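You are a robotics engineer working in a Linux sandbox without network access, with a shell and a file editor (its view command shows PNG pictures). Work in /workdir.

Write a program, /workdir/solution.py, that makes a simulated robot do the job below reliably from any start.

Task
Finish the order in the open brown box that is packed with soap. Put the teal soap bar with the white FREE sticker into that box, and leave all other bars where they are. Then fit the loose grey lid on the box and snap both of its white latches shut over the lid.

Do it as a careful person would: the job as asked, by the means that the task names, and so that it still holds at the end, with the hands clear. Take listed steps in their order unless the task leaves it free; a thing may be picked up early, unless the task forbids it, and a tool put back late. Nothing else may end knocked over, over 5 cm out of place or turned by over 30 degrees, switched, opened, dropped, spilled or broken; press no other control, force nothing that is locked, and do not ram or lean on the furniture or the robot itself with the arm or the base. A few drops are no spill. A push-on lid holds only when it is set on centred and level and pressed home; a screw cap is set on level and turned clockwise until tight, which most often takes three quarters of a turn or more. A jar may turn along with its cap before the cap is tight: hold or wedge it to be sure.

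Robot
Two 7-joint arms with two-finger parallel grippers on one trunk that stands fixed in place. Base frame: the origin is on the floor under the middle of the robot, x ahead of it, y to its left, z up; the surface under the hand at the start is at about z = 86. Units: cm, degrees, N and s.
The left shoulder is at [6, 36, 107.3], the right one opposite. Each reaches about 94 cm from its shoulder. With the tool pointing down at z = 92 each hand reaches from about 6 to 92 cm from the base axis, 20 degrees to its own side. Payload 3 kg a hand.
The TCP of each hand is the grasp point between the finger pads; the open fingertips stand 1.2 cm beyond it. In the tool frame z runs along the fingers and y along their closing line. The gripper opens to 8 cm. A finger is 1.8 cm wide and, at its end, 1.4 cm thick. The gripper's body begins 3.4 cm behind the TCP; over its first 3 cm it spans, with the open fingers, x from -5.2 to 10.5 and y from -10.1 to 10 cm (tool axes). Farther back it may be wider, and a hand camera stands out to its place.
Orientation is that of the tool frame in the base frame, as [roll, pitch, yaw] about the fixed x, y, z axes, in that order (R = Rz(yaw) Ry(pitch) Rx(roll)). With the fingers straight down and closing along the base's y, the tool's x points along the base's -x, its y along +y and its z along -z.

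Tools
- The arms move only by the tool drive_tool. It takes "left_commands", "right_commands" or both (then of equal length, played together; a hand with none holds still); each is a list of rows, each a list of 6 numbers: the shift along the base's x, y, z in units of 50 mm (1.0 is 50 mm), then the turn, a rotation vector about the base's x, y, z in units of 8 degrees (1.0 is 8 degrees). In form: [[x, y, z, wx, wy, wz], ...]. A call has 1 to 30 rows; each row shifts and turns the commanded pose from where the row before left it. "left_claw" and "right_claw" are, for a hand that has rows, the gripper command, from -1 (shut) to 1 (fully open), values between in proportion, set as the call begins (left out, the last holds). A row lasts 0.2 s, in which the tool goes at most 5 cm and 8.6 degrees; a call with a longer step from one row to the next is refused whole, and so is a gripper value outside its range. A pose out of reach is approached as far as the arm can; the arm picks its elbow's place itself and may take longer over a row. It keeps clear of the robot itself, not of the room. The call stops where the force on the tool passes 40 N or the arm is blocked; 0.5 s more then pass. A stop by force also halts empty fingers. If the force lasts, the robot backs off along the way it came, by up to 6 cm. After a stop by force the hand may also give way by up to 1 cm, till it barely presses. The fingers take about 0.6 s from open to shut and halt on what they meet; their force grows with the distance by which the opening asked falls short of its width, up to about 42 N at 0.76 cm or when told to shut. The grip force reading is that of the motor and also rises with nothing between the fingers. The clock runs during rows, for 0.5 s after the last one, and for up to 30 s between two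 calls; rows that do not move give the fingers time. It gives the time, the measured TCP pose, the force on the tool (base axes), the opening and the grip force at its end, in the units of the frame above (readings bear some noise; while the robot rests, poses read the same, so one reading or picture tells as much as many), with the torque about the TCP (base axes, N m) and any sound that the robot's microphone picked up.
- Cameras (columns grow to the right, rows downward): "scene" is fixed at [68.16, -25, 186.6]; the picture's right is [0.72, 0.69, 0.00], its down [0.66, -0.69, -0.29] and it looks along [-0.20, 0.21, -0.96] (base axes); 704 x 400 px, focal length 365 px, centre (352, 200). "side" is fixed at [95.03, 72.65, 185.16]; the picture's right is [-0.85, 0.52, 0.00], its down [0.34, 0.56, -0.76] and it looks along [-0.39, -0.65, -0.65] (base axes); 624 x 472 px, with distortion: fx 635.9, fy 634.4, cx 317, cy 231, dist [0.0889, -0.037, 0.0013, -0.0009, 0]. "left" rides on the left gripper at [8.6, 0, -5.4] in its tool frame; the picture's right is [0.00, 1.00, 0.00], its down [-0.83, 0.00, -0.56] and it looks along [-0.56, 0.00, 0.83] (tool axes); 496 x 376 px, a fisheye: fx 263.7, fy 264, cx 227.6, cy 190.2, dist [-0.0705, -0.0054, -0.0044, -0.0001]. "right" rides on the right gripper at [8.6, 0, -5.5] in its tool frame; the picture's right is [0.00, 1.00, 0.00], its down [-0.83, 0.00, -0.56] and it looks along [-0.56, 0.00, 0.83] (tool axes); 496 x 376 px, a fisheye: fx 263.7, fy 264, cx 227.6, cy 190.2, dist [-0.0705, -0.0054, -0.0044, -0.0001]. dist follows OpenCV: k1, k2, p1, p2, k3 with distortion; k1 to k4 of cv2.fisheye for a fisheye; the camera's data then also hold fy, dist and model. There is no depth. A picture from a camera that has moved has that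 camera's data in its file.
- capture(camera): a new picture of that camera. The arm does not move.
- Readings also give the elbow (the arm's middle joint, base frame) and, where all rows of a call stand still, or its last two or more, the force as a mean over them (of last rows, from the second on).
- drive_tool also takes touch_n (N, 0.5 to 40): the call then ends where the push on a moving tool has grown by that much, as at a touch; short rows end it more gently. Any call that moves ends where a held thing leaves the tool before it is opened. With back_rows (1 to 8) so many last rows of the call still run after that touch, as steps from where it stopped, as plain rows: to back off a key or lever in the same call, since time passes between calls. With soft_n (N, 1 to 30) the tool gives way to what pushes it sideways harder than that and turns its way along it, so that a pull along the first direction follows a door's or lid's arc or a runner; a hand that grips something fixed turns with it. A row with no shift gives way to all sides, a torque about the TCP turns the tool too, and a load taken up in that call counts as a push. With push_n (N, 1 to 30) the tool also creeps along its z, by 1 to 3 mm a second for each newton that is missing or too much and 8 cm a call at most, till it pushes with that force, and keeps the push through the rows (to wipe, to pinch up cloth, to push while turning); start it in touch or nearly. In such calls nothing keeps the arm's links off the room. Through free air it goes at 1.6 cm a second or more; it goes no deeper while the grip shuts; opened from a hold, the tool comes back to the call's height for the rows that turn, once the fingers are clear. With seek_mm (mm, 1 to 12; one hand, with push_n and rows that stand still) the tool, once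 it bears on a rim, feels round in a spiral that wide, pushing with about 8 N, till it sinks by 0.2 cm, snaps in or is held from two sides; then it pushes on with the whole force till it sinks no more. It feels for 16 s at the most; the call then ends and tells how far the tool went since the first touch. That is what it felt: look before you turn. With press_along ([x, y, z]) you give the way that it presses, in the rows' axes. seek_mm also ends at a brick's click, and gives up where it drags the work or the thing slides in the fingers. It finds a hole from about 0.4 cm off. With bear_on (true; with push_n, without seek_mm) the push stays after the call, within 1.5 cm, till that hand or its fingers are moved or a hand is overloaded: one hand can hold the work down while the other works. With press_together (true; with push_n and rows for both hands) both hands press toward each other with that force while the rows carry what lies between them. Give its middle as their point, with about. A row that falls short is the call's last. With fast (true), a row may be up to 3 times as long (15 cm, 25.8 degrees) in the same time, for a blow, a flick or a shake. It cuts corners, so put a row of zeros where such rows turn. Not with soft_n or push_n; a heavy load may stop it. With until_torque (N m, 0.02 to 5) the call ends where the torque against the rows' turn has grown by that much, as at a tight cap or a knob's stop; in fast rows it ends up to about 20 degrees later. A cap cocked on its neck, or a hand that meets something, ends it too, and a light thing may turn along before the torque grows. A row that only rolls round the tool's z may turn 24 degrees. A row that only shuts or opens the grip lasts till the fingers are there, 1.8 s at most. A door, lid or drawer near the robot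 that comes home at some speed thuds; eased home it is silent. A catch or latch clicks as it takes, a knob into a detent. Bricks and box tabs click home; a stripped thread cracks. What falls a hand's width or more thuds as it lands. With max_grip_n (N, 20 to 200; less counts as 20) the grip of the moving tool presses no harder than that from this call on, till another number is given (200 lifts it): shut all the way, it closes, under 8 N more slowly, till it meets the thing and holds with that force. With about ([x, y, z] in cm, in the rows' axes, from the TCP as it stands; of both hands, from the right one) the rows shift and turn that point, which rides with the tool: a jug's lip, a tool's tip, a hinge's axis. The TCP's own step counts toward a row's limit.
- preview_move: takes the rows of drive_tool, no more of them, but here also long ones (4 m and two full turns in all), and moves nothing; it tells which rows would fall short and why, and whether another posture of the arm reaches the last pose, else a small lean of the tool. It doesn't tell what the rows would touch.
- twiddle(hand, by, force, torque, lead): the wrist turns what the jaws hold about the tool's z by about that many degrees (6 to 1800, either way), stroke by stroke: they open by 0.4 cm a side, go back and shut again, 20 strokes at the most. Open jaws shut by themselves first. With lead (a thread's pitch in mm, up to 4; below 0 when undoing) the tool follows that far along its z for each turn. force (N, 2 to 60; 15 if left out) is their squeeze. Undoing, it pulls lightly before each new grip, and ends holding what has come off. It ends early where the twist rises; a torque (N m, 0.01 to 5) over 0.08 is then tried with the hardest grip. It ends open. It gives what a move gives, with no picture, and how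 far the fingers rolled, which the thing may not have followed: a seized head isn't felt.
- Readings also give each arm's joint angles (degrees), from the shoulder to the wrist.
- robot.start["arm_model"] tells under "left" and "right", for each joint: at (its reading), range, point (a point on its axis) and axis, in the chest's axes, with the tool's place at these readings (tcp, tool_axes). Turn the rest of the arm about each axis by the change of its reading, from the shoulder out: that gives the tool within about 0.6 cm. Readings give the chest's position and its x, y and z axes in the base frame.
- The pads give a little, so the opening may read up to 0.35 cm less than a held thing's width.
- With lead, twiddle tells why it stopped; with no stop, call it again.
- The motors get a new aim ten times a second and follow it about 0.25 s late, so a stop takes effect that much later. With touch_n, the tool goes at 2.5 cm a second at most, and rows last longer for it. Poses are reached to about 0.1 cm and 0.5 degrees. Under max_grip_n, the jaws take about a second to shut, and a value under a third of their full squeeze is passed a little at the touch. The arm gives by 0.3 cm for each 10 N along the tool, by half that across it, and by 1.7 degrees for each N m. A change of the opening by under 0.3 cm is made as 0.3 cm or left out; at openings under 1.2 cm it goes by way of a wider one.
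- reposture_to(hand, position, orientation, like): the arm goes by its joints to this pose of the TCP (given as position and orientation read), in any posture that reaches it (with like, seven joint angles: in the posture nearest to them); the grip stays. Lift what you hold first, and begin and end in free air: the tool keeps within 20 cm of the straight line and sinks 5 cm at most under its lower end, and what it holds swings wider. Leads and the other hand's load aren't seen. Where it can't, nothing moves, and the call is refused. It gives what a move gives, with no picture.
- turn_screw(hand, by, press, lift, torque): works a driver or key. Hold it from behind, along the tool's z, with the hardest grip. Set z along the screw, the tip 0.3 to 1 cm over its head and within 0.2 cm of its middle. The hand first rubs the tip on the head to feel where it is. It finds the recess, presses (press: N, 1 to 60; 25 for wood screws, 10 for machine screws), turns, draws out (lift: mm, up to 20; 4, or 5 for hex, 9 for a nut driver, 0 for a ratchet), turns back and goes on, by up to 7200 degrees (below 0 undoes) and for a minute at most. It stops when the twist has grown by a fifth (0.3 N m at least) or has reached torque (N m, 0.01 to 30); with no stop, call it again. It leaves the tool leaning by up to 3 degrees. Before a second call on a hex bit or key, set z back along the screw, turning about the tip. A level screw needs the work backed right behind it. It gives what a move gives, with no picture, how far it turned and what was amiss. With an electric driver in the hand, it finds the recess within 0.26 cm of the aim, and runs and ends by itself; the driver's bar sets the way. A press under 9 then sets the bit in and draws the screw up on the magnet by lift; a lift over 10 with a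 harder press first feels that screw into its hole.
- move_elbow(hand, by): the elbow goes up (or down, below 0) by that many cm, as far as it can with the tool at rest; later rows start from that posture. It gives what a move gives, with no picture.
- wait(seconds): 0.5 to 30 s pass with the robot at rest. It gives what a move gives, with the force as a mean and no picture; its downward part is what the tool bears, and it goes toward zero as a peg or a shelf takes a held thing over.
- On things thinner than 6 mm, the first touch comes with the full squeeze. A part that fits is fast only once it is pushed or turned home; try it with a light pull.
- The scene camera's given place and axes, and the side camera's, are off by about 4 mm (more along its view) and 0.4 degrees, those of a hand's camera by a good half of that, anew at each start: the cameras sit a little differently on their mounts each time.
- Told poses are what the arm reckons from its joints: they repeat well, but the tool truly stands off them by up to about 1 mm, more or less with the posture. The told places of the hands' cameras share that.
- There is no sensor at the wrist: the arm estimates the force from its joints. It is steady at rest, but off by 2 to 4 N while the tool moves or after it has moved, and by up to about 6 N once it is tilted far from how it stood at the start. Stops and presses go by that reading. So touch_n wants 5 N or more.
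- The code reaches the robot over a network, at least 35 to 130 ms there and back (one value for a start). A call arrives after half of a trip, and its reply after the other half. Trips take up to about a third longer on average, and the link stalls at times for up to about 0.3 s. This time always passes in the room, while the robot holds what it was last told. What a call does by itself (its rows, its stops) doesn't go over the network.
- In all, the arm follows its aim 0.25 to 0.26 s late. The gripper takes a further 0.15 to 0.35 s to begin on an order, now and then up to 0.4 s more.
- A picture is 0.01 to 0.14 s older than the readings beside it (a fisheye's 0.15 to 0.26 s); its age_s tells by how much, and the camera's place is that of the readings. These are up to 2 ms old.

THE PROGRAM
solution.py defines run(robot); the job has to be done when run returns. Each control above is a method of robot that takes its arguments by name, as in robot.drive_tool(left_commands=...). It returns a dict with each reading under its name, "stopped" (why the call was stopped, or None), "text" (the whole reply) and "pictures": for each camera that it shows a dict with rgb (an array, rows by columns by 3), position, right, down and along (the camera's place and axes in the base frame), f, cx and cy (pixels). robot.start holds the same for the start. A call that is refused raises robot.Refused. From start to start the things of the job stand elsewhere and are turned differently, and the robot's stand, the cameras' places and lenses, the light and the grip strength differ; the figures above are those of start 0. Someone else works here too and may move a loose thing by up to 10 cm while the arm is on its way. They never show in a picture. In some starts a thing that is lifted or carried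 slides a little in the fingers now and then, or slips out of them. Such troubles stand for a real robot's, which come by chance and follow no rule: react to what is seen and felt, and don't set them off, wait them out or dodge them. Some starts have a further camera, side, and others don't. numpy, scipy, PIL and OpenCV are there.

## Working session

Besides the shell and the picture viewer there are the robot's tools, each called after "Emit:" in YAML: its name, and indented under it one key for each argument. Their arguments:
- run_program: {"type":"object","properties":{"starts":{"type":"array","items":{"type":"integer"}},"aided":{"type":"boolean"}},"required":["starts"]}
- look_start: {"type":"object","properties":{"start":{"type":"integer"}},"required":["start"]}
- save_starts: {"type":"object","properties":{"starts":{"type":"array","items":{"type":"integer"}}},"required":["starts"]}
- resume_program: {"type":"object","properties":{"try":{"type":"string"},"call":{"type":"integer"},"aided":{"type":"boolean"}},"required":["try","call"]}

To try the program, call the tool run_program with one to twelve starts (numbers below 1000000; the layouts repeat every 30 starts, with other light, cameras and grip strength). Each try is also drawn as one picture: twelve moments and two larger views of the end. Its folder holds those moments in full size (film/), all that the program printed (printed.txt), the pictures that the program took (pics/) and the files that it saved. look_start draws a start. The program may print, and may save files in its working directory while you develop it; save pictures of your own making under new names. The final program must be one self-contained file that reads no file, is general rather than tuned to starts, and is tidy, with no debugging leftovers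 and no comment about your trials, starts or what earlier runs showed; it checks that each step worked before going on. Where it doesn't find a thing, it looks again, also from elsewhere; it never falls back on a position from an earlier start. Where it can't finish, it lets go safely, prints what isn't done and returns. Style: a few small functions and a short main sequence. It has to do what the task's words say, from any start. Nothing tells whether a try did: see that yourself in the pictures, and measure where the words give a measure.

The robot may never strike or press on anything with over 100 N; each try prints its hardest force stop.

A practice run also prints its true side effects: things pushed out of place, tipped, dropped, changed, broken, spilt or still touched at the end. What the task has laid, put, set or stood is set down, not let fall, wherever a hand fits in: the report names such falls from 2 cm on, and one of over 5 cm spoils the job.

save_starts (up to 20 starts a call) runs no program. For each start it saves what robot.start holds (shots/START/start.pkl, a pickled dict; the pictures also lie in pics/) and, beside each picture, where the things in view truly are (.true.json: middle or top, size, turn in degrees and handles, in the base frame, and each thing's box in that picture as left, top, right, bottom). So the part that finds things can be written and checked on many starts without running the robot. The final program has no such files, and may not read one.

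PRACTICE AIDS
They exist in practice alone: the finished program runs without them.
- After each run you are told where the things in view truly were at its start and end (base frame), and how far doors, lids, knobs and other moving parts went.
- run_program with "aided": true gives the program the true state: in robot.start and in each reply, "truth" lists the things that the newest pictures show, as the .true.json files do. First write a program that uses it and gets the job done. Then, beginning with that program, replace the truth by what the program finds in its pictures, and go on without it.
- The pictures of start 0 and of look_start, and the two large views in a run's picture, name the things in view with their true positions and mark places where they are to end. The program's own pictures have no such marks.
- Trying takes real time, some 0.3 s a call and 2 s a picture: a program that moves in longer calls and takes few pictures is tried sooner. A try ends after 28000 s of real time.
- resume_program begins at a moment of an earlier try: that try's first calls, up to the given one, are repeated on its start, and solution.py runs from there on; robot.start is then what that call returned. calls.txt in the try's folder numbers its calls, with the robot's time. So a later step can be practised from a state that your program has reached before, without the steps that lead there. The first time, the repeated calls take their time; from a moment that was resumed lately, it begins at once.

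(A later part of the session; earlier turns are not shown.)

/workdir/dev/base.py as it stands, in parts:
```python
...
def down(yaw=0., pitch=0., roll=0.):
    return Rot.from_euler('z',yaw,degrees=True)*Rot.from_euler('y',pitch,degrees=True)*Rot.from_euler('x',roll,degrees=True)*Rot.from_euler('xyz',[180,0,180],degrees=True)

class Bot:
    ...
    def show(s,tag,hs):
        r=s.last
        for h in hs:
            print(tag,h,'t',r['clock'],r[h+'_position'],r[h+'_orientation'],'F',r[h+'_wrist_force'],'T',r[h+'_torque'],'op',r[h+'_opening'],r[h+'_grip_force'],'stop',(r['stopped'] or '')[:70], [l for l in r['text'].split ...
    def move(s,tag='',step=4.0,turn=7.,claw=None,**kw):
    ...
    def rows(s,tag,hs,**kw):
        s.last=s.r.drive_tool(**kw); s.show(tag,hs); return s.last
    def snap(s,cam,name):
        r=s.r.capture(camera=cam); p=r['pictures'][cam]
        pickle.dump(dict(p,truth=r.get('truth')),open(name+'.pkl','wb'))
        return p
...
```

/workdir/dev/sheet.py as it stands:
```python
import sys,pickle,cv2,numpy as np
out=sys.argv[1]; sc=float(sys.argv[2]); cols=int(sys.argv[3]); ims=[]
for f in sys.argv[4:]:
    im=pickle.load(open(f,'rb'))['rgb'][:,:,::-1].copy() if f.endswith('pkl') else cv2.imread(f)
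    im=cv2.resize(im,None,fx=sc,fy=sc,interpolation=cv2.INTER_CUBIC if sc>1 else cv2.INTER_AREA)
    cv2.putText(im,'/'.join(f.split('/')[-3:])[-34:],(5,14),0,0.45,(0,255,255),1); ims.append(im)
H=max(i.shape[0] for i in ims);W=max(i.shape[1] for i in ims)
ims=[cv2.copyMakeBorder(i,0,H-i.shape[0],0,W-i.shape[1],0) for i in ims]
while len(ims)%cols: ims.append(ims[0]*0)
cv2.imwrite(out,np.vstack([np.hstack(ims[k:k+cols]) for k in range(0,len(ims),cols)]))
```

View /workdir/view/a.jpg

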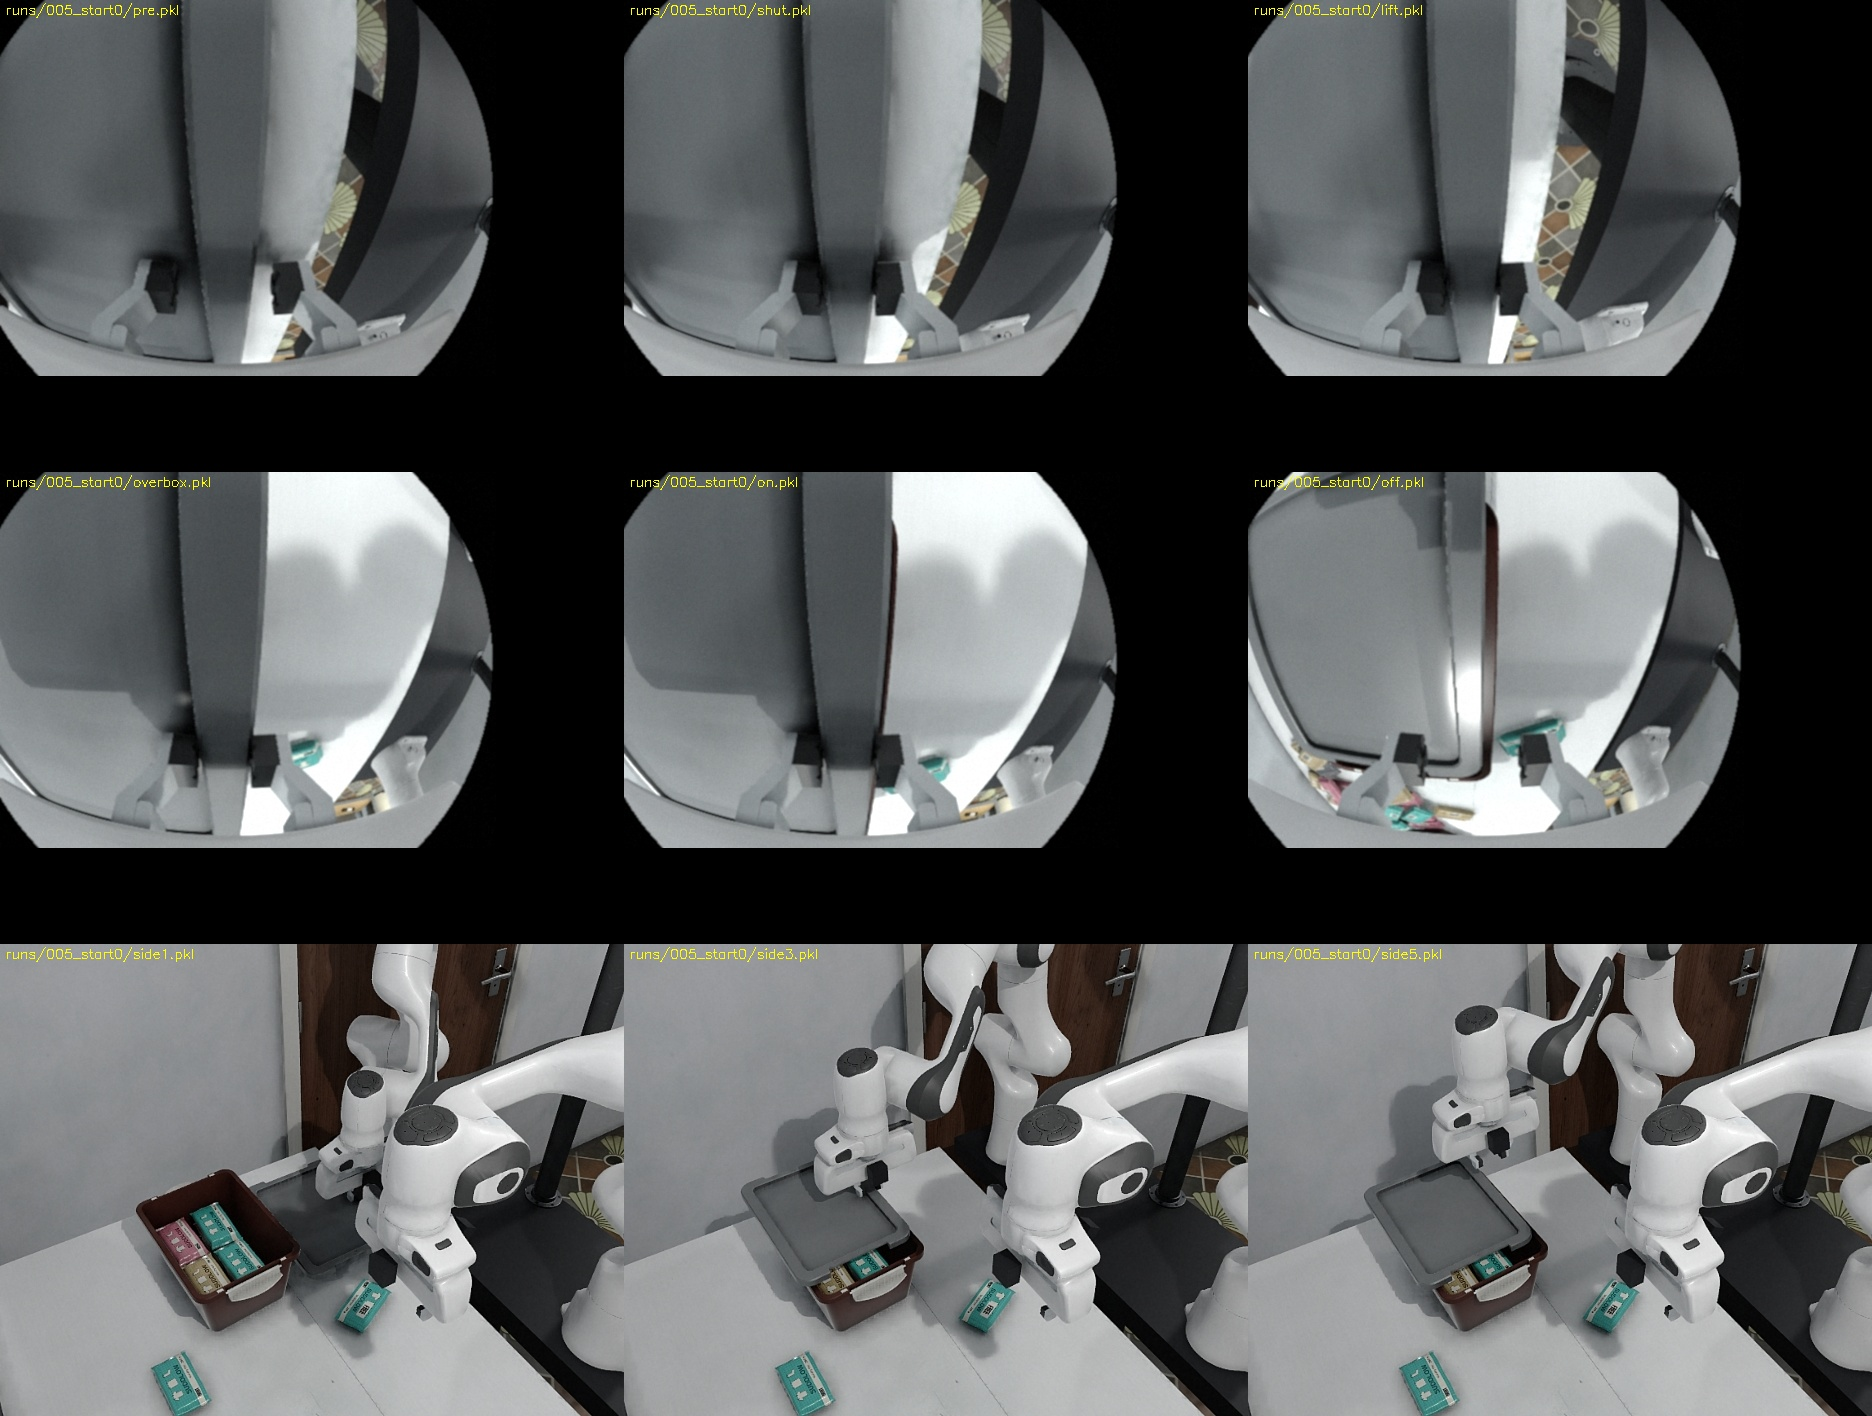

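```bash
cd /workdir; cat > dev/e4.py <<'E'
def tr(b,key,cam='side',name='tmp'):
    b.snap(cam,name)
    for t in pickle.load(open(name+'.pkl','rb'))['truth']:
        if any(k in t['name'] for k in key): print('   ',t['name'],t['centre'],t.get('yaw'),t.get('tilt'),t.get('foot_top_z'),t.get('now'))
def run(robot):
    b=Bot(robot)
    b.move('over rim',right=([34.1,-10,100],down(90)),left=([50,35,120],down(0)),claw=0)
    b.move('over rim',right=([34.1,-10,90],down(90)),claw=0)
    b.move('dn',right=([34.1,-10,87.95],down(90)),step=1)
    b.rows('shut',['right'],right_commands=[[0]*6],right_claw=-1)
    b.move('up',right=([34.1,-10,105],down(90)),step=2)
    B=np.array([68.65,-13.25,0]); R=down(92.2)
    g=B+Rot.from_euler('z',2.2,degrees=True).apply([-9.9,0,0])
    b.move('carry',right=(g+[0,0,105],R),step=2)
    b.move('dn',right=(g+[0,0,102.5],R),step=1)
    tr(b,['lid','storage'])
    b.move('touch',right=(g+[0,0,100],R),step=0.2,touch_n=8)
    tr(b,['lid','storage'],name='side1')
    b.rows('open',['right'],right_commands=[[0]*6],right_claw=0)
    b.move('up',right=(g+[0,0,110],R),step=2)
    b.snap('right','off'); tr(b,['lid','storage'],name='side2')
    b.move('away',right=([50,-30,115],down(90)))
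    o=Rot.from_euler('z',2.2,degrees=True).apply([0,1,0]); P=B+14.25*o+[0,0,99.1]
    R=down(-90+2.2,-45)
    def at(u,z): return P+u*o+[0,0,z]
    b.move('pre',left=(at(8,8),R),claw=-1)
    b.snap('left','l0')
    b.move('pre',left=(at(6,-2.5),R))
    b.snap('left','l1')
    for k,(u,z) in enumerate([(2.9,-2.5),(2.9,-1),(2.9,0.5),(2.9,2),(2.2,3),(1,3.3),(0,3.3),(-1,3.3)]):
        b.move(f'sweep {u} {z}',left=(at(u,z),R),step=0.5,touch_n=15)
        tr(b,['lid','left box','storage'],name=f'sw{k}')
    b.snap('left','l2')
E
cat dev/base.py dev/e4.py > solution.py
```

```text
(no output)
```

Emit:
run_program:
  starts: [0]
  aided: true

```text
start 0: the program ran to its end; ended at 37 s after 36 calls; force stops 0; side effects: none; picture: runs/006_start0/film.png
truly, at the start (base frame, cm): stickered soap bar middle [47.8, 16.0, 87.0], turned 30.0 degrees; storage box middle [68.7, -13.3, 93.0], turned -88.0 degrees; left box-one latch middle [68.1, 1.6, 98.2], turned to 170.0 degrees (shut 0.0, open 170.0); right box-one latch middle [69.2, -28.1, 98.2], turned to 170.0 degrees (shut 0.0, open 170.0); soap bar middle [66.6, -18.9, 93.6], turned -87.0 degrees; soap bar middle [66.0, -19.1, 91.5], turned -88.0 degrees; soap bar middle [73.8, -18.7, 93.7], turned -86.0 degrees; soap bar middle [65.6, -19.2, 89.4], turned -88.0 degrees; soap bar middle [73.5, -18.9, 91.6], turned -87.0 degrees; soap bar middle [66.2, -7.4, 93.6], turned -88.0 degrees; soap bar middle [65.2, -19.2, 87.3], turned -88.0 degrees; soap bar middle [73.1, -19.0, 89.5], turned -87.0 degrees; soap bar middle [73.4, -7.0, 93.7], turned -89.0 degrees; soap bar middle [65.5, -7.5, 91.5], turned -88.0 degrees; soap bar middle [78.1, 35.4, 88.4], turned -150.0 degrees; soap bar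 middle [72.6, -18.9, 87.4], turned -86.0 degrees
truly, at the end (base frame, cm): stickered soap bar middle [47.8, 16.0, 87.0], turned 30.0 degrees; storage box middle [68.7, -13.3, 93.0], turned -88.0 degrees; left box-one latch middle [68.2, 0.5, 100.1], turned to -0.0 degrees (shut 0.0, open 170.0); right box-one latch middle [69.2, -28.1, 98.2], turned to 170.0 degrees (shut 0.0, open 170.0); box lid middle [68.7, -13.3, 99.6], turned -88.0 degrees; soap bar middle [83.8, 9.7, 87.0], turned -89.0 degrees; soap bar middle [95.3, 23.2, 89.1], turned -137.0 degrees; soap bar middle [78.1, 35.4, 88.4], turned -150.0 degrees; soap bar middle [98.0, 23.1, 87.0], turned -150.0 degrees; soap bar middle [76.7, 39.9, 87.0], turned -164.0 degrees; soap bar middle [96.1, 30.2, 87.0], turned -151.0 degrees
truly, parts that move: left box-one latch turns from 0 (shut) to 170 (open) degrees: 170 at the start, -0 to 170 on the way, -0 at the end; right box-one latch turns from 0 (shut) to 170 (open) degrees: 170 at the start, 170 to 170 on the way, 170 at the end
t 28.4 [68.02, 4.0, 96.64] [-179.9, 45.1, 92.1] F [0.0, 1.6, -0.5] T [-0.24, 0.21, -0.1] op 0.0 33.1 stop  []
    storage box [68.7, -13.3, 93.0] -88.0 0 [86.0, 100.0] None
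    left box-one latch [68.1, 1.6, 98.2] None None None 170.0
    box lid [68.7, -13.3, 99.6] -88.0 0 [98.9, 100.3] None
sweep 2.9 -1 left t 29.7 [67.99, 3.82, 98.14] [-180.0, 45.2, 92.1] F [1.0, 0.3, -0.1] T [-0.11, 0.29, -0.24] op 0.0 32.8 stop  []
    storage box [68.7, -13.3, 93.0] -88.0 0 [86.0, 100.0] None
    left box-one latch [68.1, 2.0, 98.6] None None None 139.8
    box lid [68.7, -13.3, 99.6] -88.0 0 [98.9, 100.3] None
sweep 2.9 0.5 left t 31.0 [67.97, 4.02, 99.66] [179.5, 44.7, 91.8] F [1.2, 2.9, -0.5] T [-0.15, 0.29, -0.2] op 0.0 32.9 stop  []
    storage box [68.7, -13.3, 93.0] -88.0 0 [86.0, 100.0] None
    left box-one latch [68.1, 1.9, 99.7] None None None 81.0
    box lid [68.7, -13.3, 99.6] -88.0 0 [98.9, 100.3] None
sweep 2.9 2 left t 32.2 [68.02, 3.73, 100.98] [-179.9, 45.1, 92.2] F [1.5, 0.7, -1.1] T [-0.33, 0.28, -0.15] op 0.0 32.5 stop  []
    storage box [68.7, -13.3, 93.0] -88.0 0 [86.0, 100.0] None
    left box-one latch [68.1, 1.8, 99.8] None None None 74.5
    box lid [68.7, -13.3, 99.6] -88.0 0 [98.9, 100.3] None
sweep 2.2 3 left t 33.4 [68.01, 3.23, 102.09] [-179.9, 45.1, 92.7] F [1.0, 0.7, -0.8] T [-0.11, 0.16, -0.19] op 0.0 32.2 stop  []
    storage box [68.7, -13.3, 93.0] -88.0 0 [86.0, 100.0] None
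    left box-one latch [68.1, 1.8, 99.8] None None None 71.9
    box lid [68.7, -13.3, 99.6] -88.0 0 [98.9, 100.3] None
sweep 1 3.3 left t 34.6 [68.02, 2.0, 102.45] [-179.9, 45.1, 92.3] F [0.9, 0.9, 0.0] T [-0.11, 0.34, -0.22] op 0.0 32.6 stop  []
    storage box [68.7, -13.3, 93.0] -88.0 0 [86.0, 100.0] None
    left box-one latch [68.1, 1.5, 100.1] None None None 51.9
    box lid [68.7, -13.3, 99.6] -88.0 0 [98.9, 100.3] None
sweep 0 3.3 left t 35.8 [68.16, 1.03, 102.44] [-179.9, 45.1, 92.2] F [0.0, 1.2, 2.6] T [-0.05, 0.4, -0.19] op 0.0 32.6 stop  []
    storage box [68.7, -13.3, 93.0] -88.0 0 [86.0, 100.0] None
    left box-one latch [68.1, 1.0, 100.2] None None None 26.3
    box lid [68.7, -13.3, 99.6] -88.0 0 [98.9, 100.3] None
sweep -1 3.3 left t 37.1 [68.14, -0.05, 102.32] [-179.9, 45.0, 92.3] F [0.5, 1.3, -1.0] T [-0.13, 0.19, -0.09] op 0.0 32.7 stop  ['heard: click']
    storage box [68.7, -13.3, 93.0] -88.0 0 [86.0, 100.0] None
    left box-one latch [68.2, 0.5, 100.1] None None None -0.0
    box lid [68.7, -13.3, 99.6] -88.0 0 [98.9, 100.3] None
```

```bash
cd /workdir; R=runs/006_start0; head -20 $R/printed.txt | cut -c1-200; python3 dev/sheet.py view/a.jpg 1 3 $R/off.pkl $R/l0.pkl $R/l1.pkl $R/l2.pkl $R/sw2.pkl $R/sw7.pkl
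```

```text
over rim left t 3.2 [50.04, 34.94, 119.97] [180.0, 0.1, -180.0] F [1.2, -1.3, -0.4] T [0.12, 0.11, 0.04] op 4.0 0.1 stop  []
over rim right t 3.2 [34.05, -10.0, 99.91] [-179.7, -0.2, -90.0] F [1.5, 2.0, -0.6] T [-0.08, 0.01, -0.06] op 4.0 0.1 stop  []
over rim right t 4.3 [34.08, -10.03, 90.06] [179.8, 0.1, -90.1] F [0.6, 1.0, 1.0] T [-0.06, 0.03, -0.02] op 4.0 0.1 stop  []
dn right t 5.5 [34.15, -9.97, 87.95] [179.8, 0.1, -90.1] F [1.4, -0.8, 0.7] T [0.24, 0.07, -0.04] op 4.0 0.1 stop  []
shut right t 6.7 [34.12, -9.99, 87.94] [179.8, 0.1, -90.2] F [1.0, -0.7, 0.5] T [0.26, 0.15, -0.04] op 2.16 42.2 stop  []
up right t 9.0 [34.11, -10.02, 105.07] [179.9, -0.1, -89.6] F [1.4, 0.7, -2.1] T [0.12, 0.14, -0.28] op 2.16 42.1 stop  []
carry right t 12.2 [58.82, -13.61, 104.89] [-180.0, 0.2, -87.8] F [0.5, 0.1, -1.5] T [0.03, 0.11, -0.14] op 2.16 42.0 stop  []
dn right t 13.3 [58.73, -13.67, 102.51] [-179.8, -0.2, -87.8] F [1.5, 0.3, -1.4] T [0.12, 0.21, -0.13] op 2.16 42.3 stop  []
    storage box [68.7, -13.3, 93.0] -88.0 0 [86.0, 100.0] None
    box lid [68.8, -13.3, 101.4] -88.0 1 [100.5, 102.2] None
touch right t 16.4 [58.67, -13.61, 100.81] [180.0, 0.1, -87.8] F [-0.2, 0.7, -1.0] T [0.25, 0.3, 0.02] op 2.16 42.1 stop stopped in row 12 (right hand): the force on the tool changed by as mu ['heard:
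    storage box [68.7, -13.3, 93.0] -88.0 0 [86.0, 100.0] None
    box lid [68.7, -13.3, 99.6] -88.0 0 [98.9, 100.3] None
open right t 17.6 [58.8, -13.62, 100.81] [179.9, 0.1, -87.8] F [1.0, 1.0, 0.0] T [-0.02, 0.12, -0.05] op 3.96 0.0 stop  []
up right t 19.2 [58.75, -13.67, 109.98] [179.9, 0.2, -87.8] F [1.4, 1.2, -2.1] T [0.02, 0.16, -0.22] op 3.96 0.1 stop  []
    storage box [68.7, -13.3, 93.0] -88.0 0 [86.0, 100.0] None
    box lid [68.7, -13.3, 99.6] -88.0 0 [98.9, 100.3] None
away right t 20.9 [49.97, -29.96, 114.97] [-179.8, -0.2, -90.0] F [2.6, 0.6, -0.2] T [0.07, 0.32, -0.17] op 3.96 0.1 stop  []
pre left t 25.0 [67.81, 9.16, 107.12] [-180.0, 45.3, 92.4] F [0.9, -0.6, 0.7] T [0.02, 0.21, -0.13] op 0.0 33.0 stop  []
pre left t 26.4 [67.88, 6.92, 96.55] [180.0, 44.5, 92.1] F [0.4, 0.6, 0.7] T [0.07, 0.22, -0.12] op 0.0 32.2 stop  []
```

View /workdir/view/a.jpg

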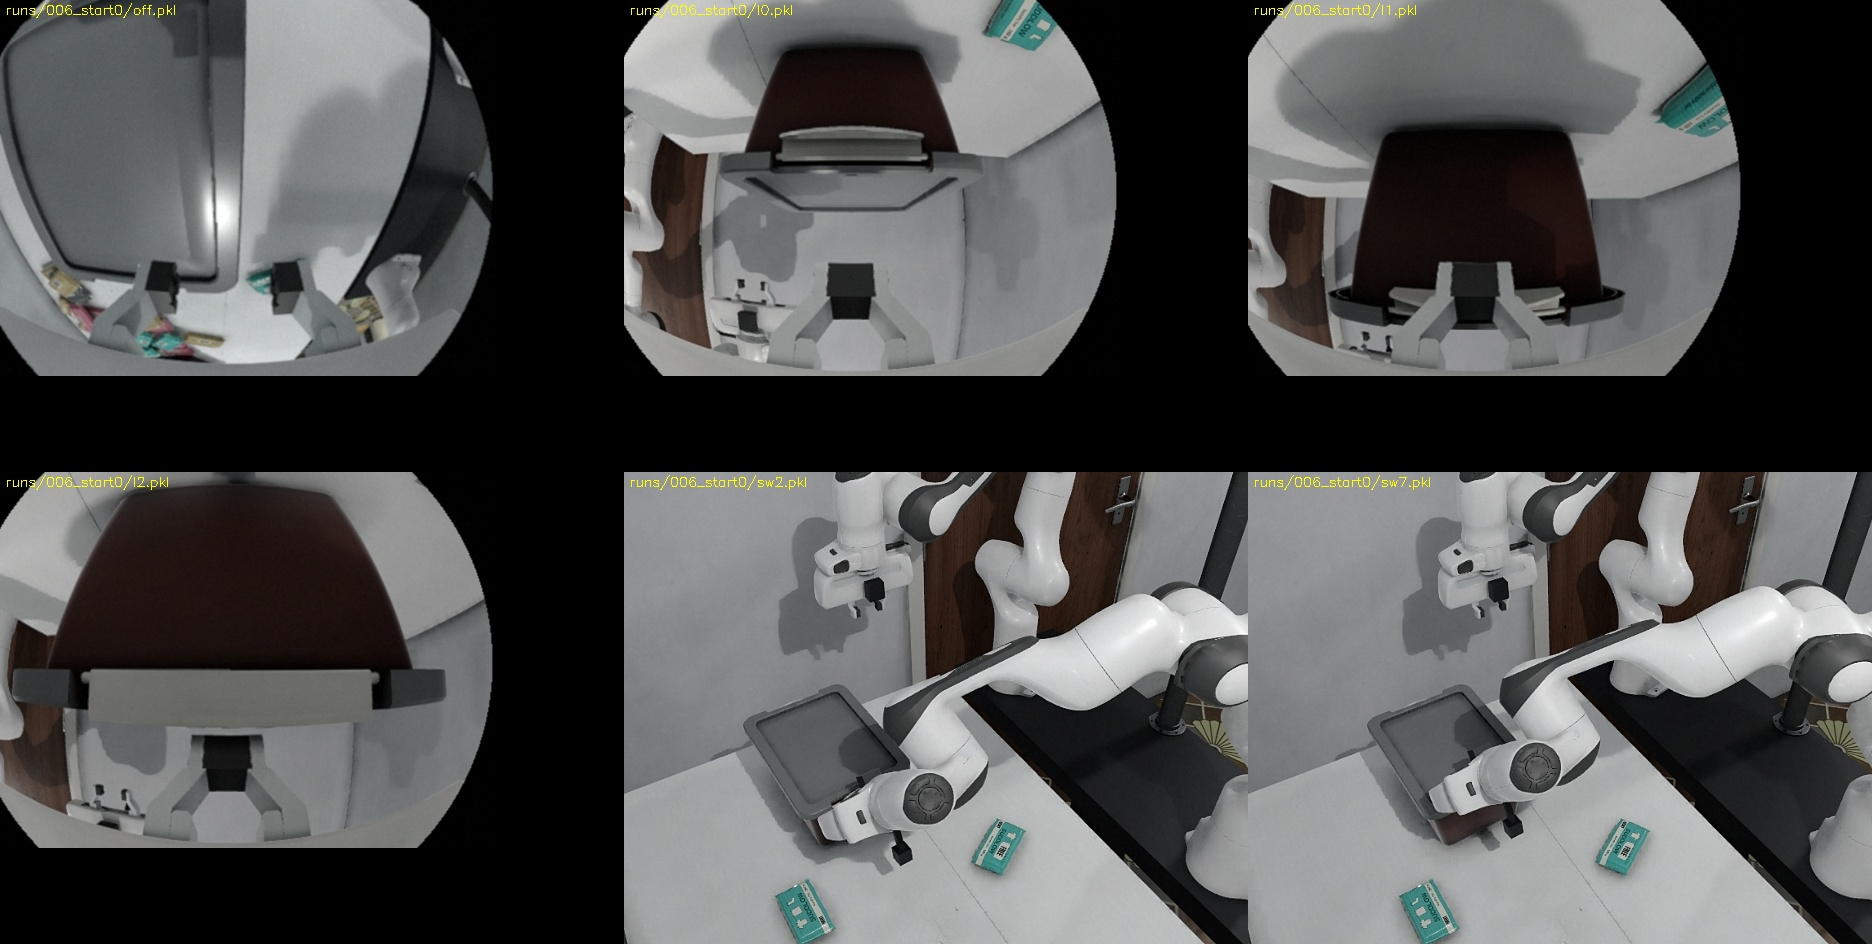

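```bash
cd /workdir; grep -o "heard.*" runs/006_start0/printed.txt; cat > dev/e5.py <<'E'
K={}
def upd(b,cams,name):
    got=set()
    for cam in cams:
        b.snap(cam,f'{b.n:02d}_{name}_{cam}')
        for t in pickle.load(open(f'{b.n:02d}_{name}_{cam}.pkl','rb'))['truth']:
            if t['name']!='soap bar': K[t['name']]=t; got.add(t['name'])
    b.n+=1
    print('  >',name,'|',' | '.join(f"{n[:9]} {K[n]['centre']} {K[n].get('yaw',K[n].get('now'))} {K[n].get('tilt','')}" for n in sorted(got)))
def Z(a): return Rot.from_euler('z',a,degrees=True)
def run(robot):
    b=Bot(robot)
    for t in robot.start['truth']: K[t['name']]=t
    b.move('survey',left=([48,24,123],down(0,15)),right=([48,-14,123],down(0,15)))
    upd(b,['left','right','scene'],'survey')
    box=K['storage box']; B=np.array([*box['centre'][:2],0]); by=box['yaw']+90.2
    if 'box lid' not in K: K['box lid']=dict(centre=list(B+[-24.7,3.3,86.7]),yaw=-90)
    def inbox(x,y,z): return B+Z(by).apply([x,y,z])
    b.move('look box',left=([45,32,118],down(0)),right=(inbox(-10,0,120),down(by)))
    upd(b,['right'],'box')
    for z in (10,4.5):
        bar=K['stickered soap bar']; c=np.array(bar['centre']); yaw=(bar['yaw']+120)%180-120
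        b.move('over',left=(c+[0,0,z],down(yaw)))
        upd(b,['left','side'],'hover')
    for k in range(3):
        bar=K['stickered soap bar']
        if np.linalg.norm(bar['centre']-c)<0.3: break
        c=np.array(bar['centre']); yaw=(bar['yaw']+120)%180-120
        b.move('over',left=(c+[0,0,4.5],down(yaw)))
        upd(b,['left','side'],'hover')
    b.move('dn',left=(c+[0,0,0.9],down(yaw)),touch_n=8,step=0.5)
    b.rows('shut',['left'],left_commands=[[0]*6],left_claw=-1)
    b.move('right away',right=(inbox(-12,-22,120),down(by+90,-15)))
    upd(b,['right'],'boxwatch')
    b.move('up',left=([c[0],c[1],104],None),step=2.5)
    upd(b,['left','side'],'held')
    R=down(by-90)
    b.move('tobox',left=(inbox(-2,7,103.5),R),step=2.5)
    upd(b,['left','right'],'overbox')
    b.move('in',left=(inbox(-2,5.8,98.5),R),step=2)
    b.move('touch',left=(inbox(-2,5.8,95.5),R),touch_n=6,step=0.3)
    b.rows('open',['left'],left_commands=[[0]*6],left_claw=0.8)
    b.move('up',left=(inbox(-2,7,101),R))
    b.move('up',left=(inbox(-5,10,112),R))
    upd(b,['left','right'],'placed')
    b.move('top',left=(inbox(-3,3,122),down(by-90,0)),right=(inbox(-25,-22,120),down(by+90)),claw=1)
    upd(b,['left'],'boxtop')
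    lid=K['box lid']; L=np.array([*lid['centre'][:2],0]); ly=(lid['yaw']+180)%180-90
    b.move('watch',left=(inbox(2,16,122),down(by-90,-15)),right=(L+Z(ly).apply([-3,-3,110]),down(ly+90)))
    upd(b,['left','right','scene'],'lidlook')
    for k in range(3):
        lid=K['box lid']; L=np.array([*lid['centre'][:2],0]); ly=(lid['yaw']+180)%180-90
        g=L+Z(ly).apply([-9.9,0,0])
        b.move('over rim',right=(g+[0,0,91],down(ly+90)),claw=0.2)
        upd(b,['right','scene','side'],'lidhover')
        if np.linalg.norm(K['box lid']['centre'][:2]-L[:2])<0.3: break
    b.move('dn',right=(g+[0,0,87.9],down(ly+90)),step=0.5,touch_n=8)
    b.rows('shut',['right'],right_commands=[[0]*6],right_claw=-1)
    b.move('up',right=(g+[0,0,104],down(ly+90)),step=2)
    upd(b,['right','left','side'],'lidup')
    R=down(by+90)
    b.move('carry',right=(inbox(-9.9,0,103.5),R),step=2)
    upd(b,['right','left','side'],'lidover')
    b.move('touch',right=(inbox(-9.9,0,100),R),step=0.3,touch_n=8)
    b.rows('open',['right'],right_commands=[[0]*6],right_claw=0)
    b.move('up',right=(inbox(-9.9,0,106),R),step=2)
    b.move('away',right=(inbox(-2,-20,118),down(by+90,-15)),claw=1)
    upd(b,['right','left'],'lidon')
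    for h,s in (('left',1),('right',-1)):
        R=down(by-90*s,-45)
        def at(u,z): return inbox(0,s*(14.25+u),99.1+z)
        b.move('pre',**{h:(at(7,5),R)},claw=-1)
        b.move('pre',**{h:(at(6,-2.5),R)})
        print('elbow',b.last[h+'_elbow'],b.last[h+'_joint angles'])
        for u,z in [(2.9,-2.5),(2.9,2),(1.5,3.3),(-1,3.3),(-1,2.4)]:
            b.move(f'sweep {u} {z}',**{h:(at(u,z),R)},step=0.5,touch_n=15)
        b.move('off',**{h:(at(2,8),R)})
        b.move('watch',**{h:(inbox(0,s*16,122),down(by-90*s,-15))},claw=1)
        upd(b,['left','right'],'latched')
E
cat dev/base.py dev/e5.py > solution.py; sed -i "s/'T',r\[h+'_torque'\],//" solution.py
```

```text
heard: snap']
heard: click']
```

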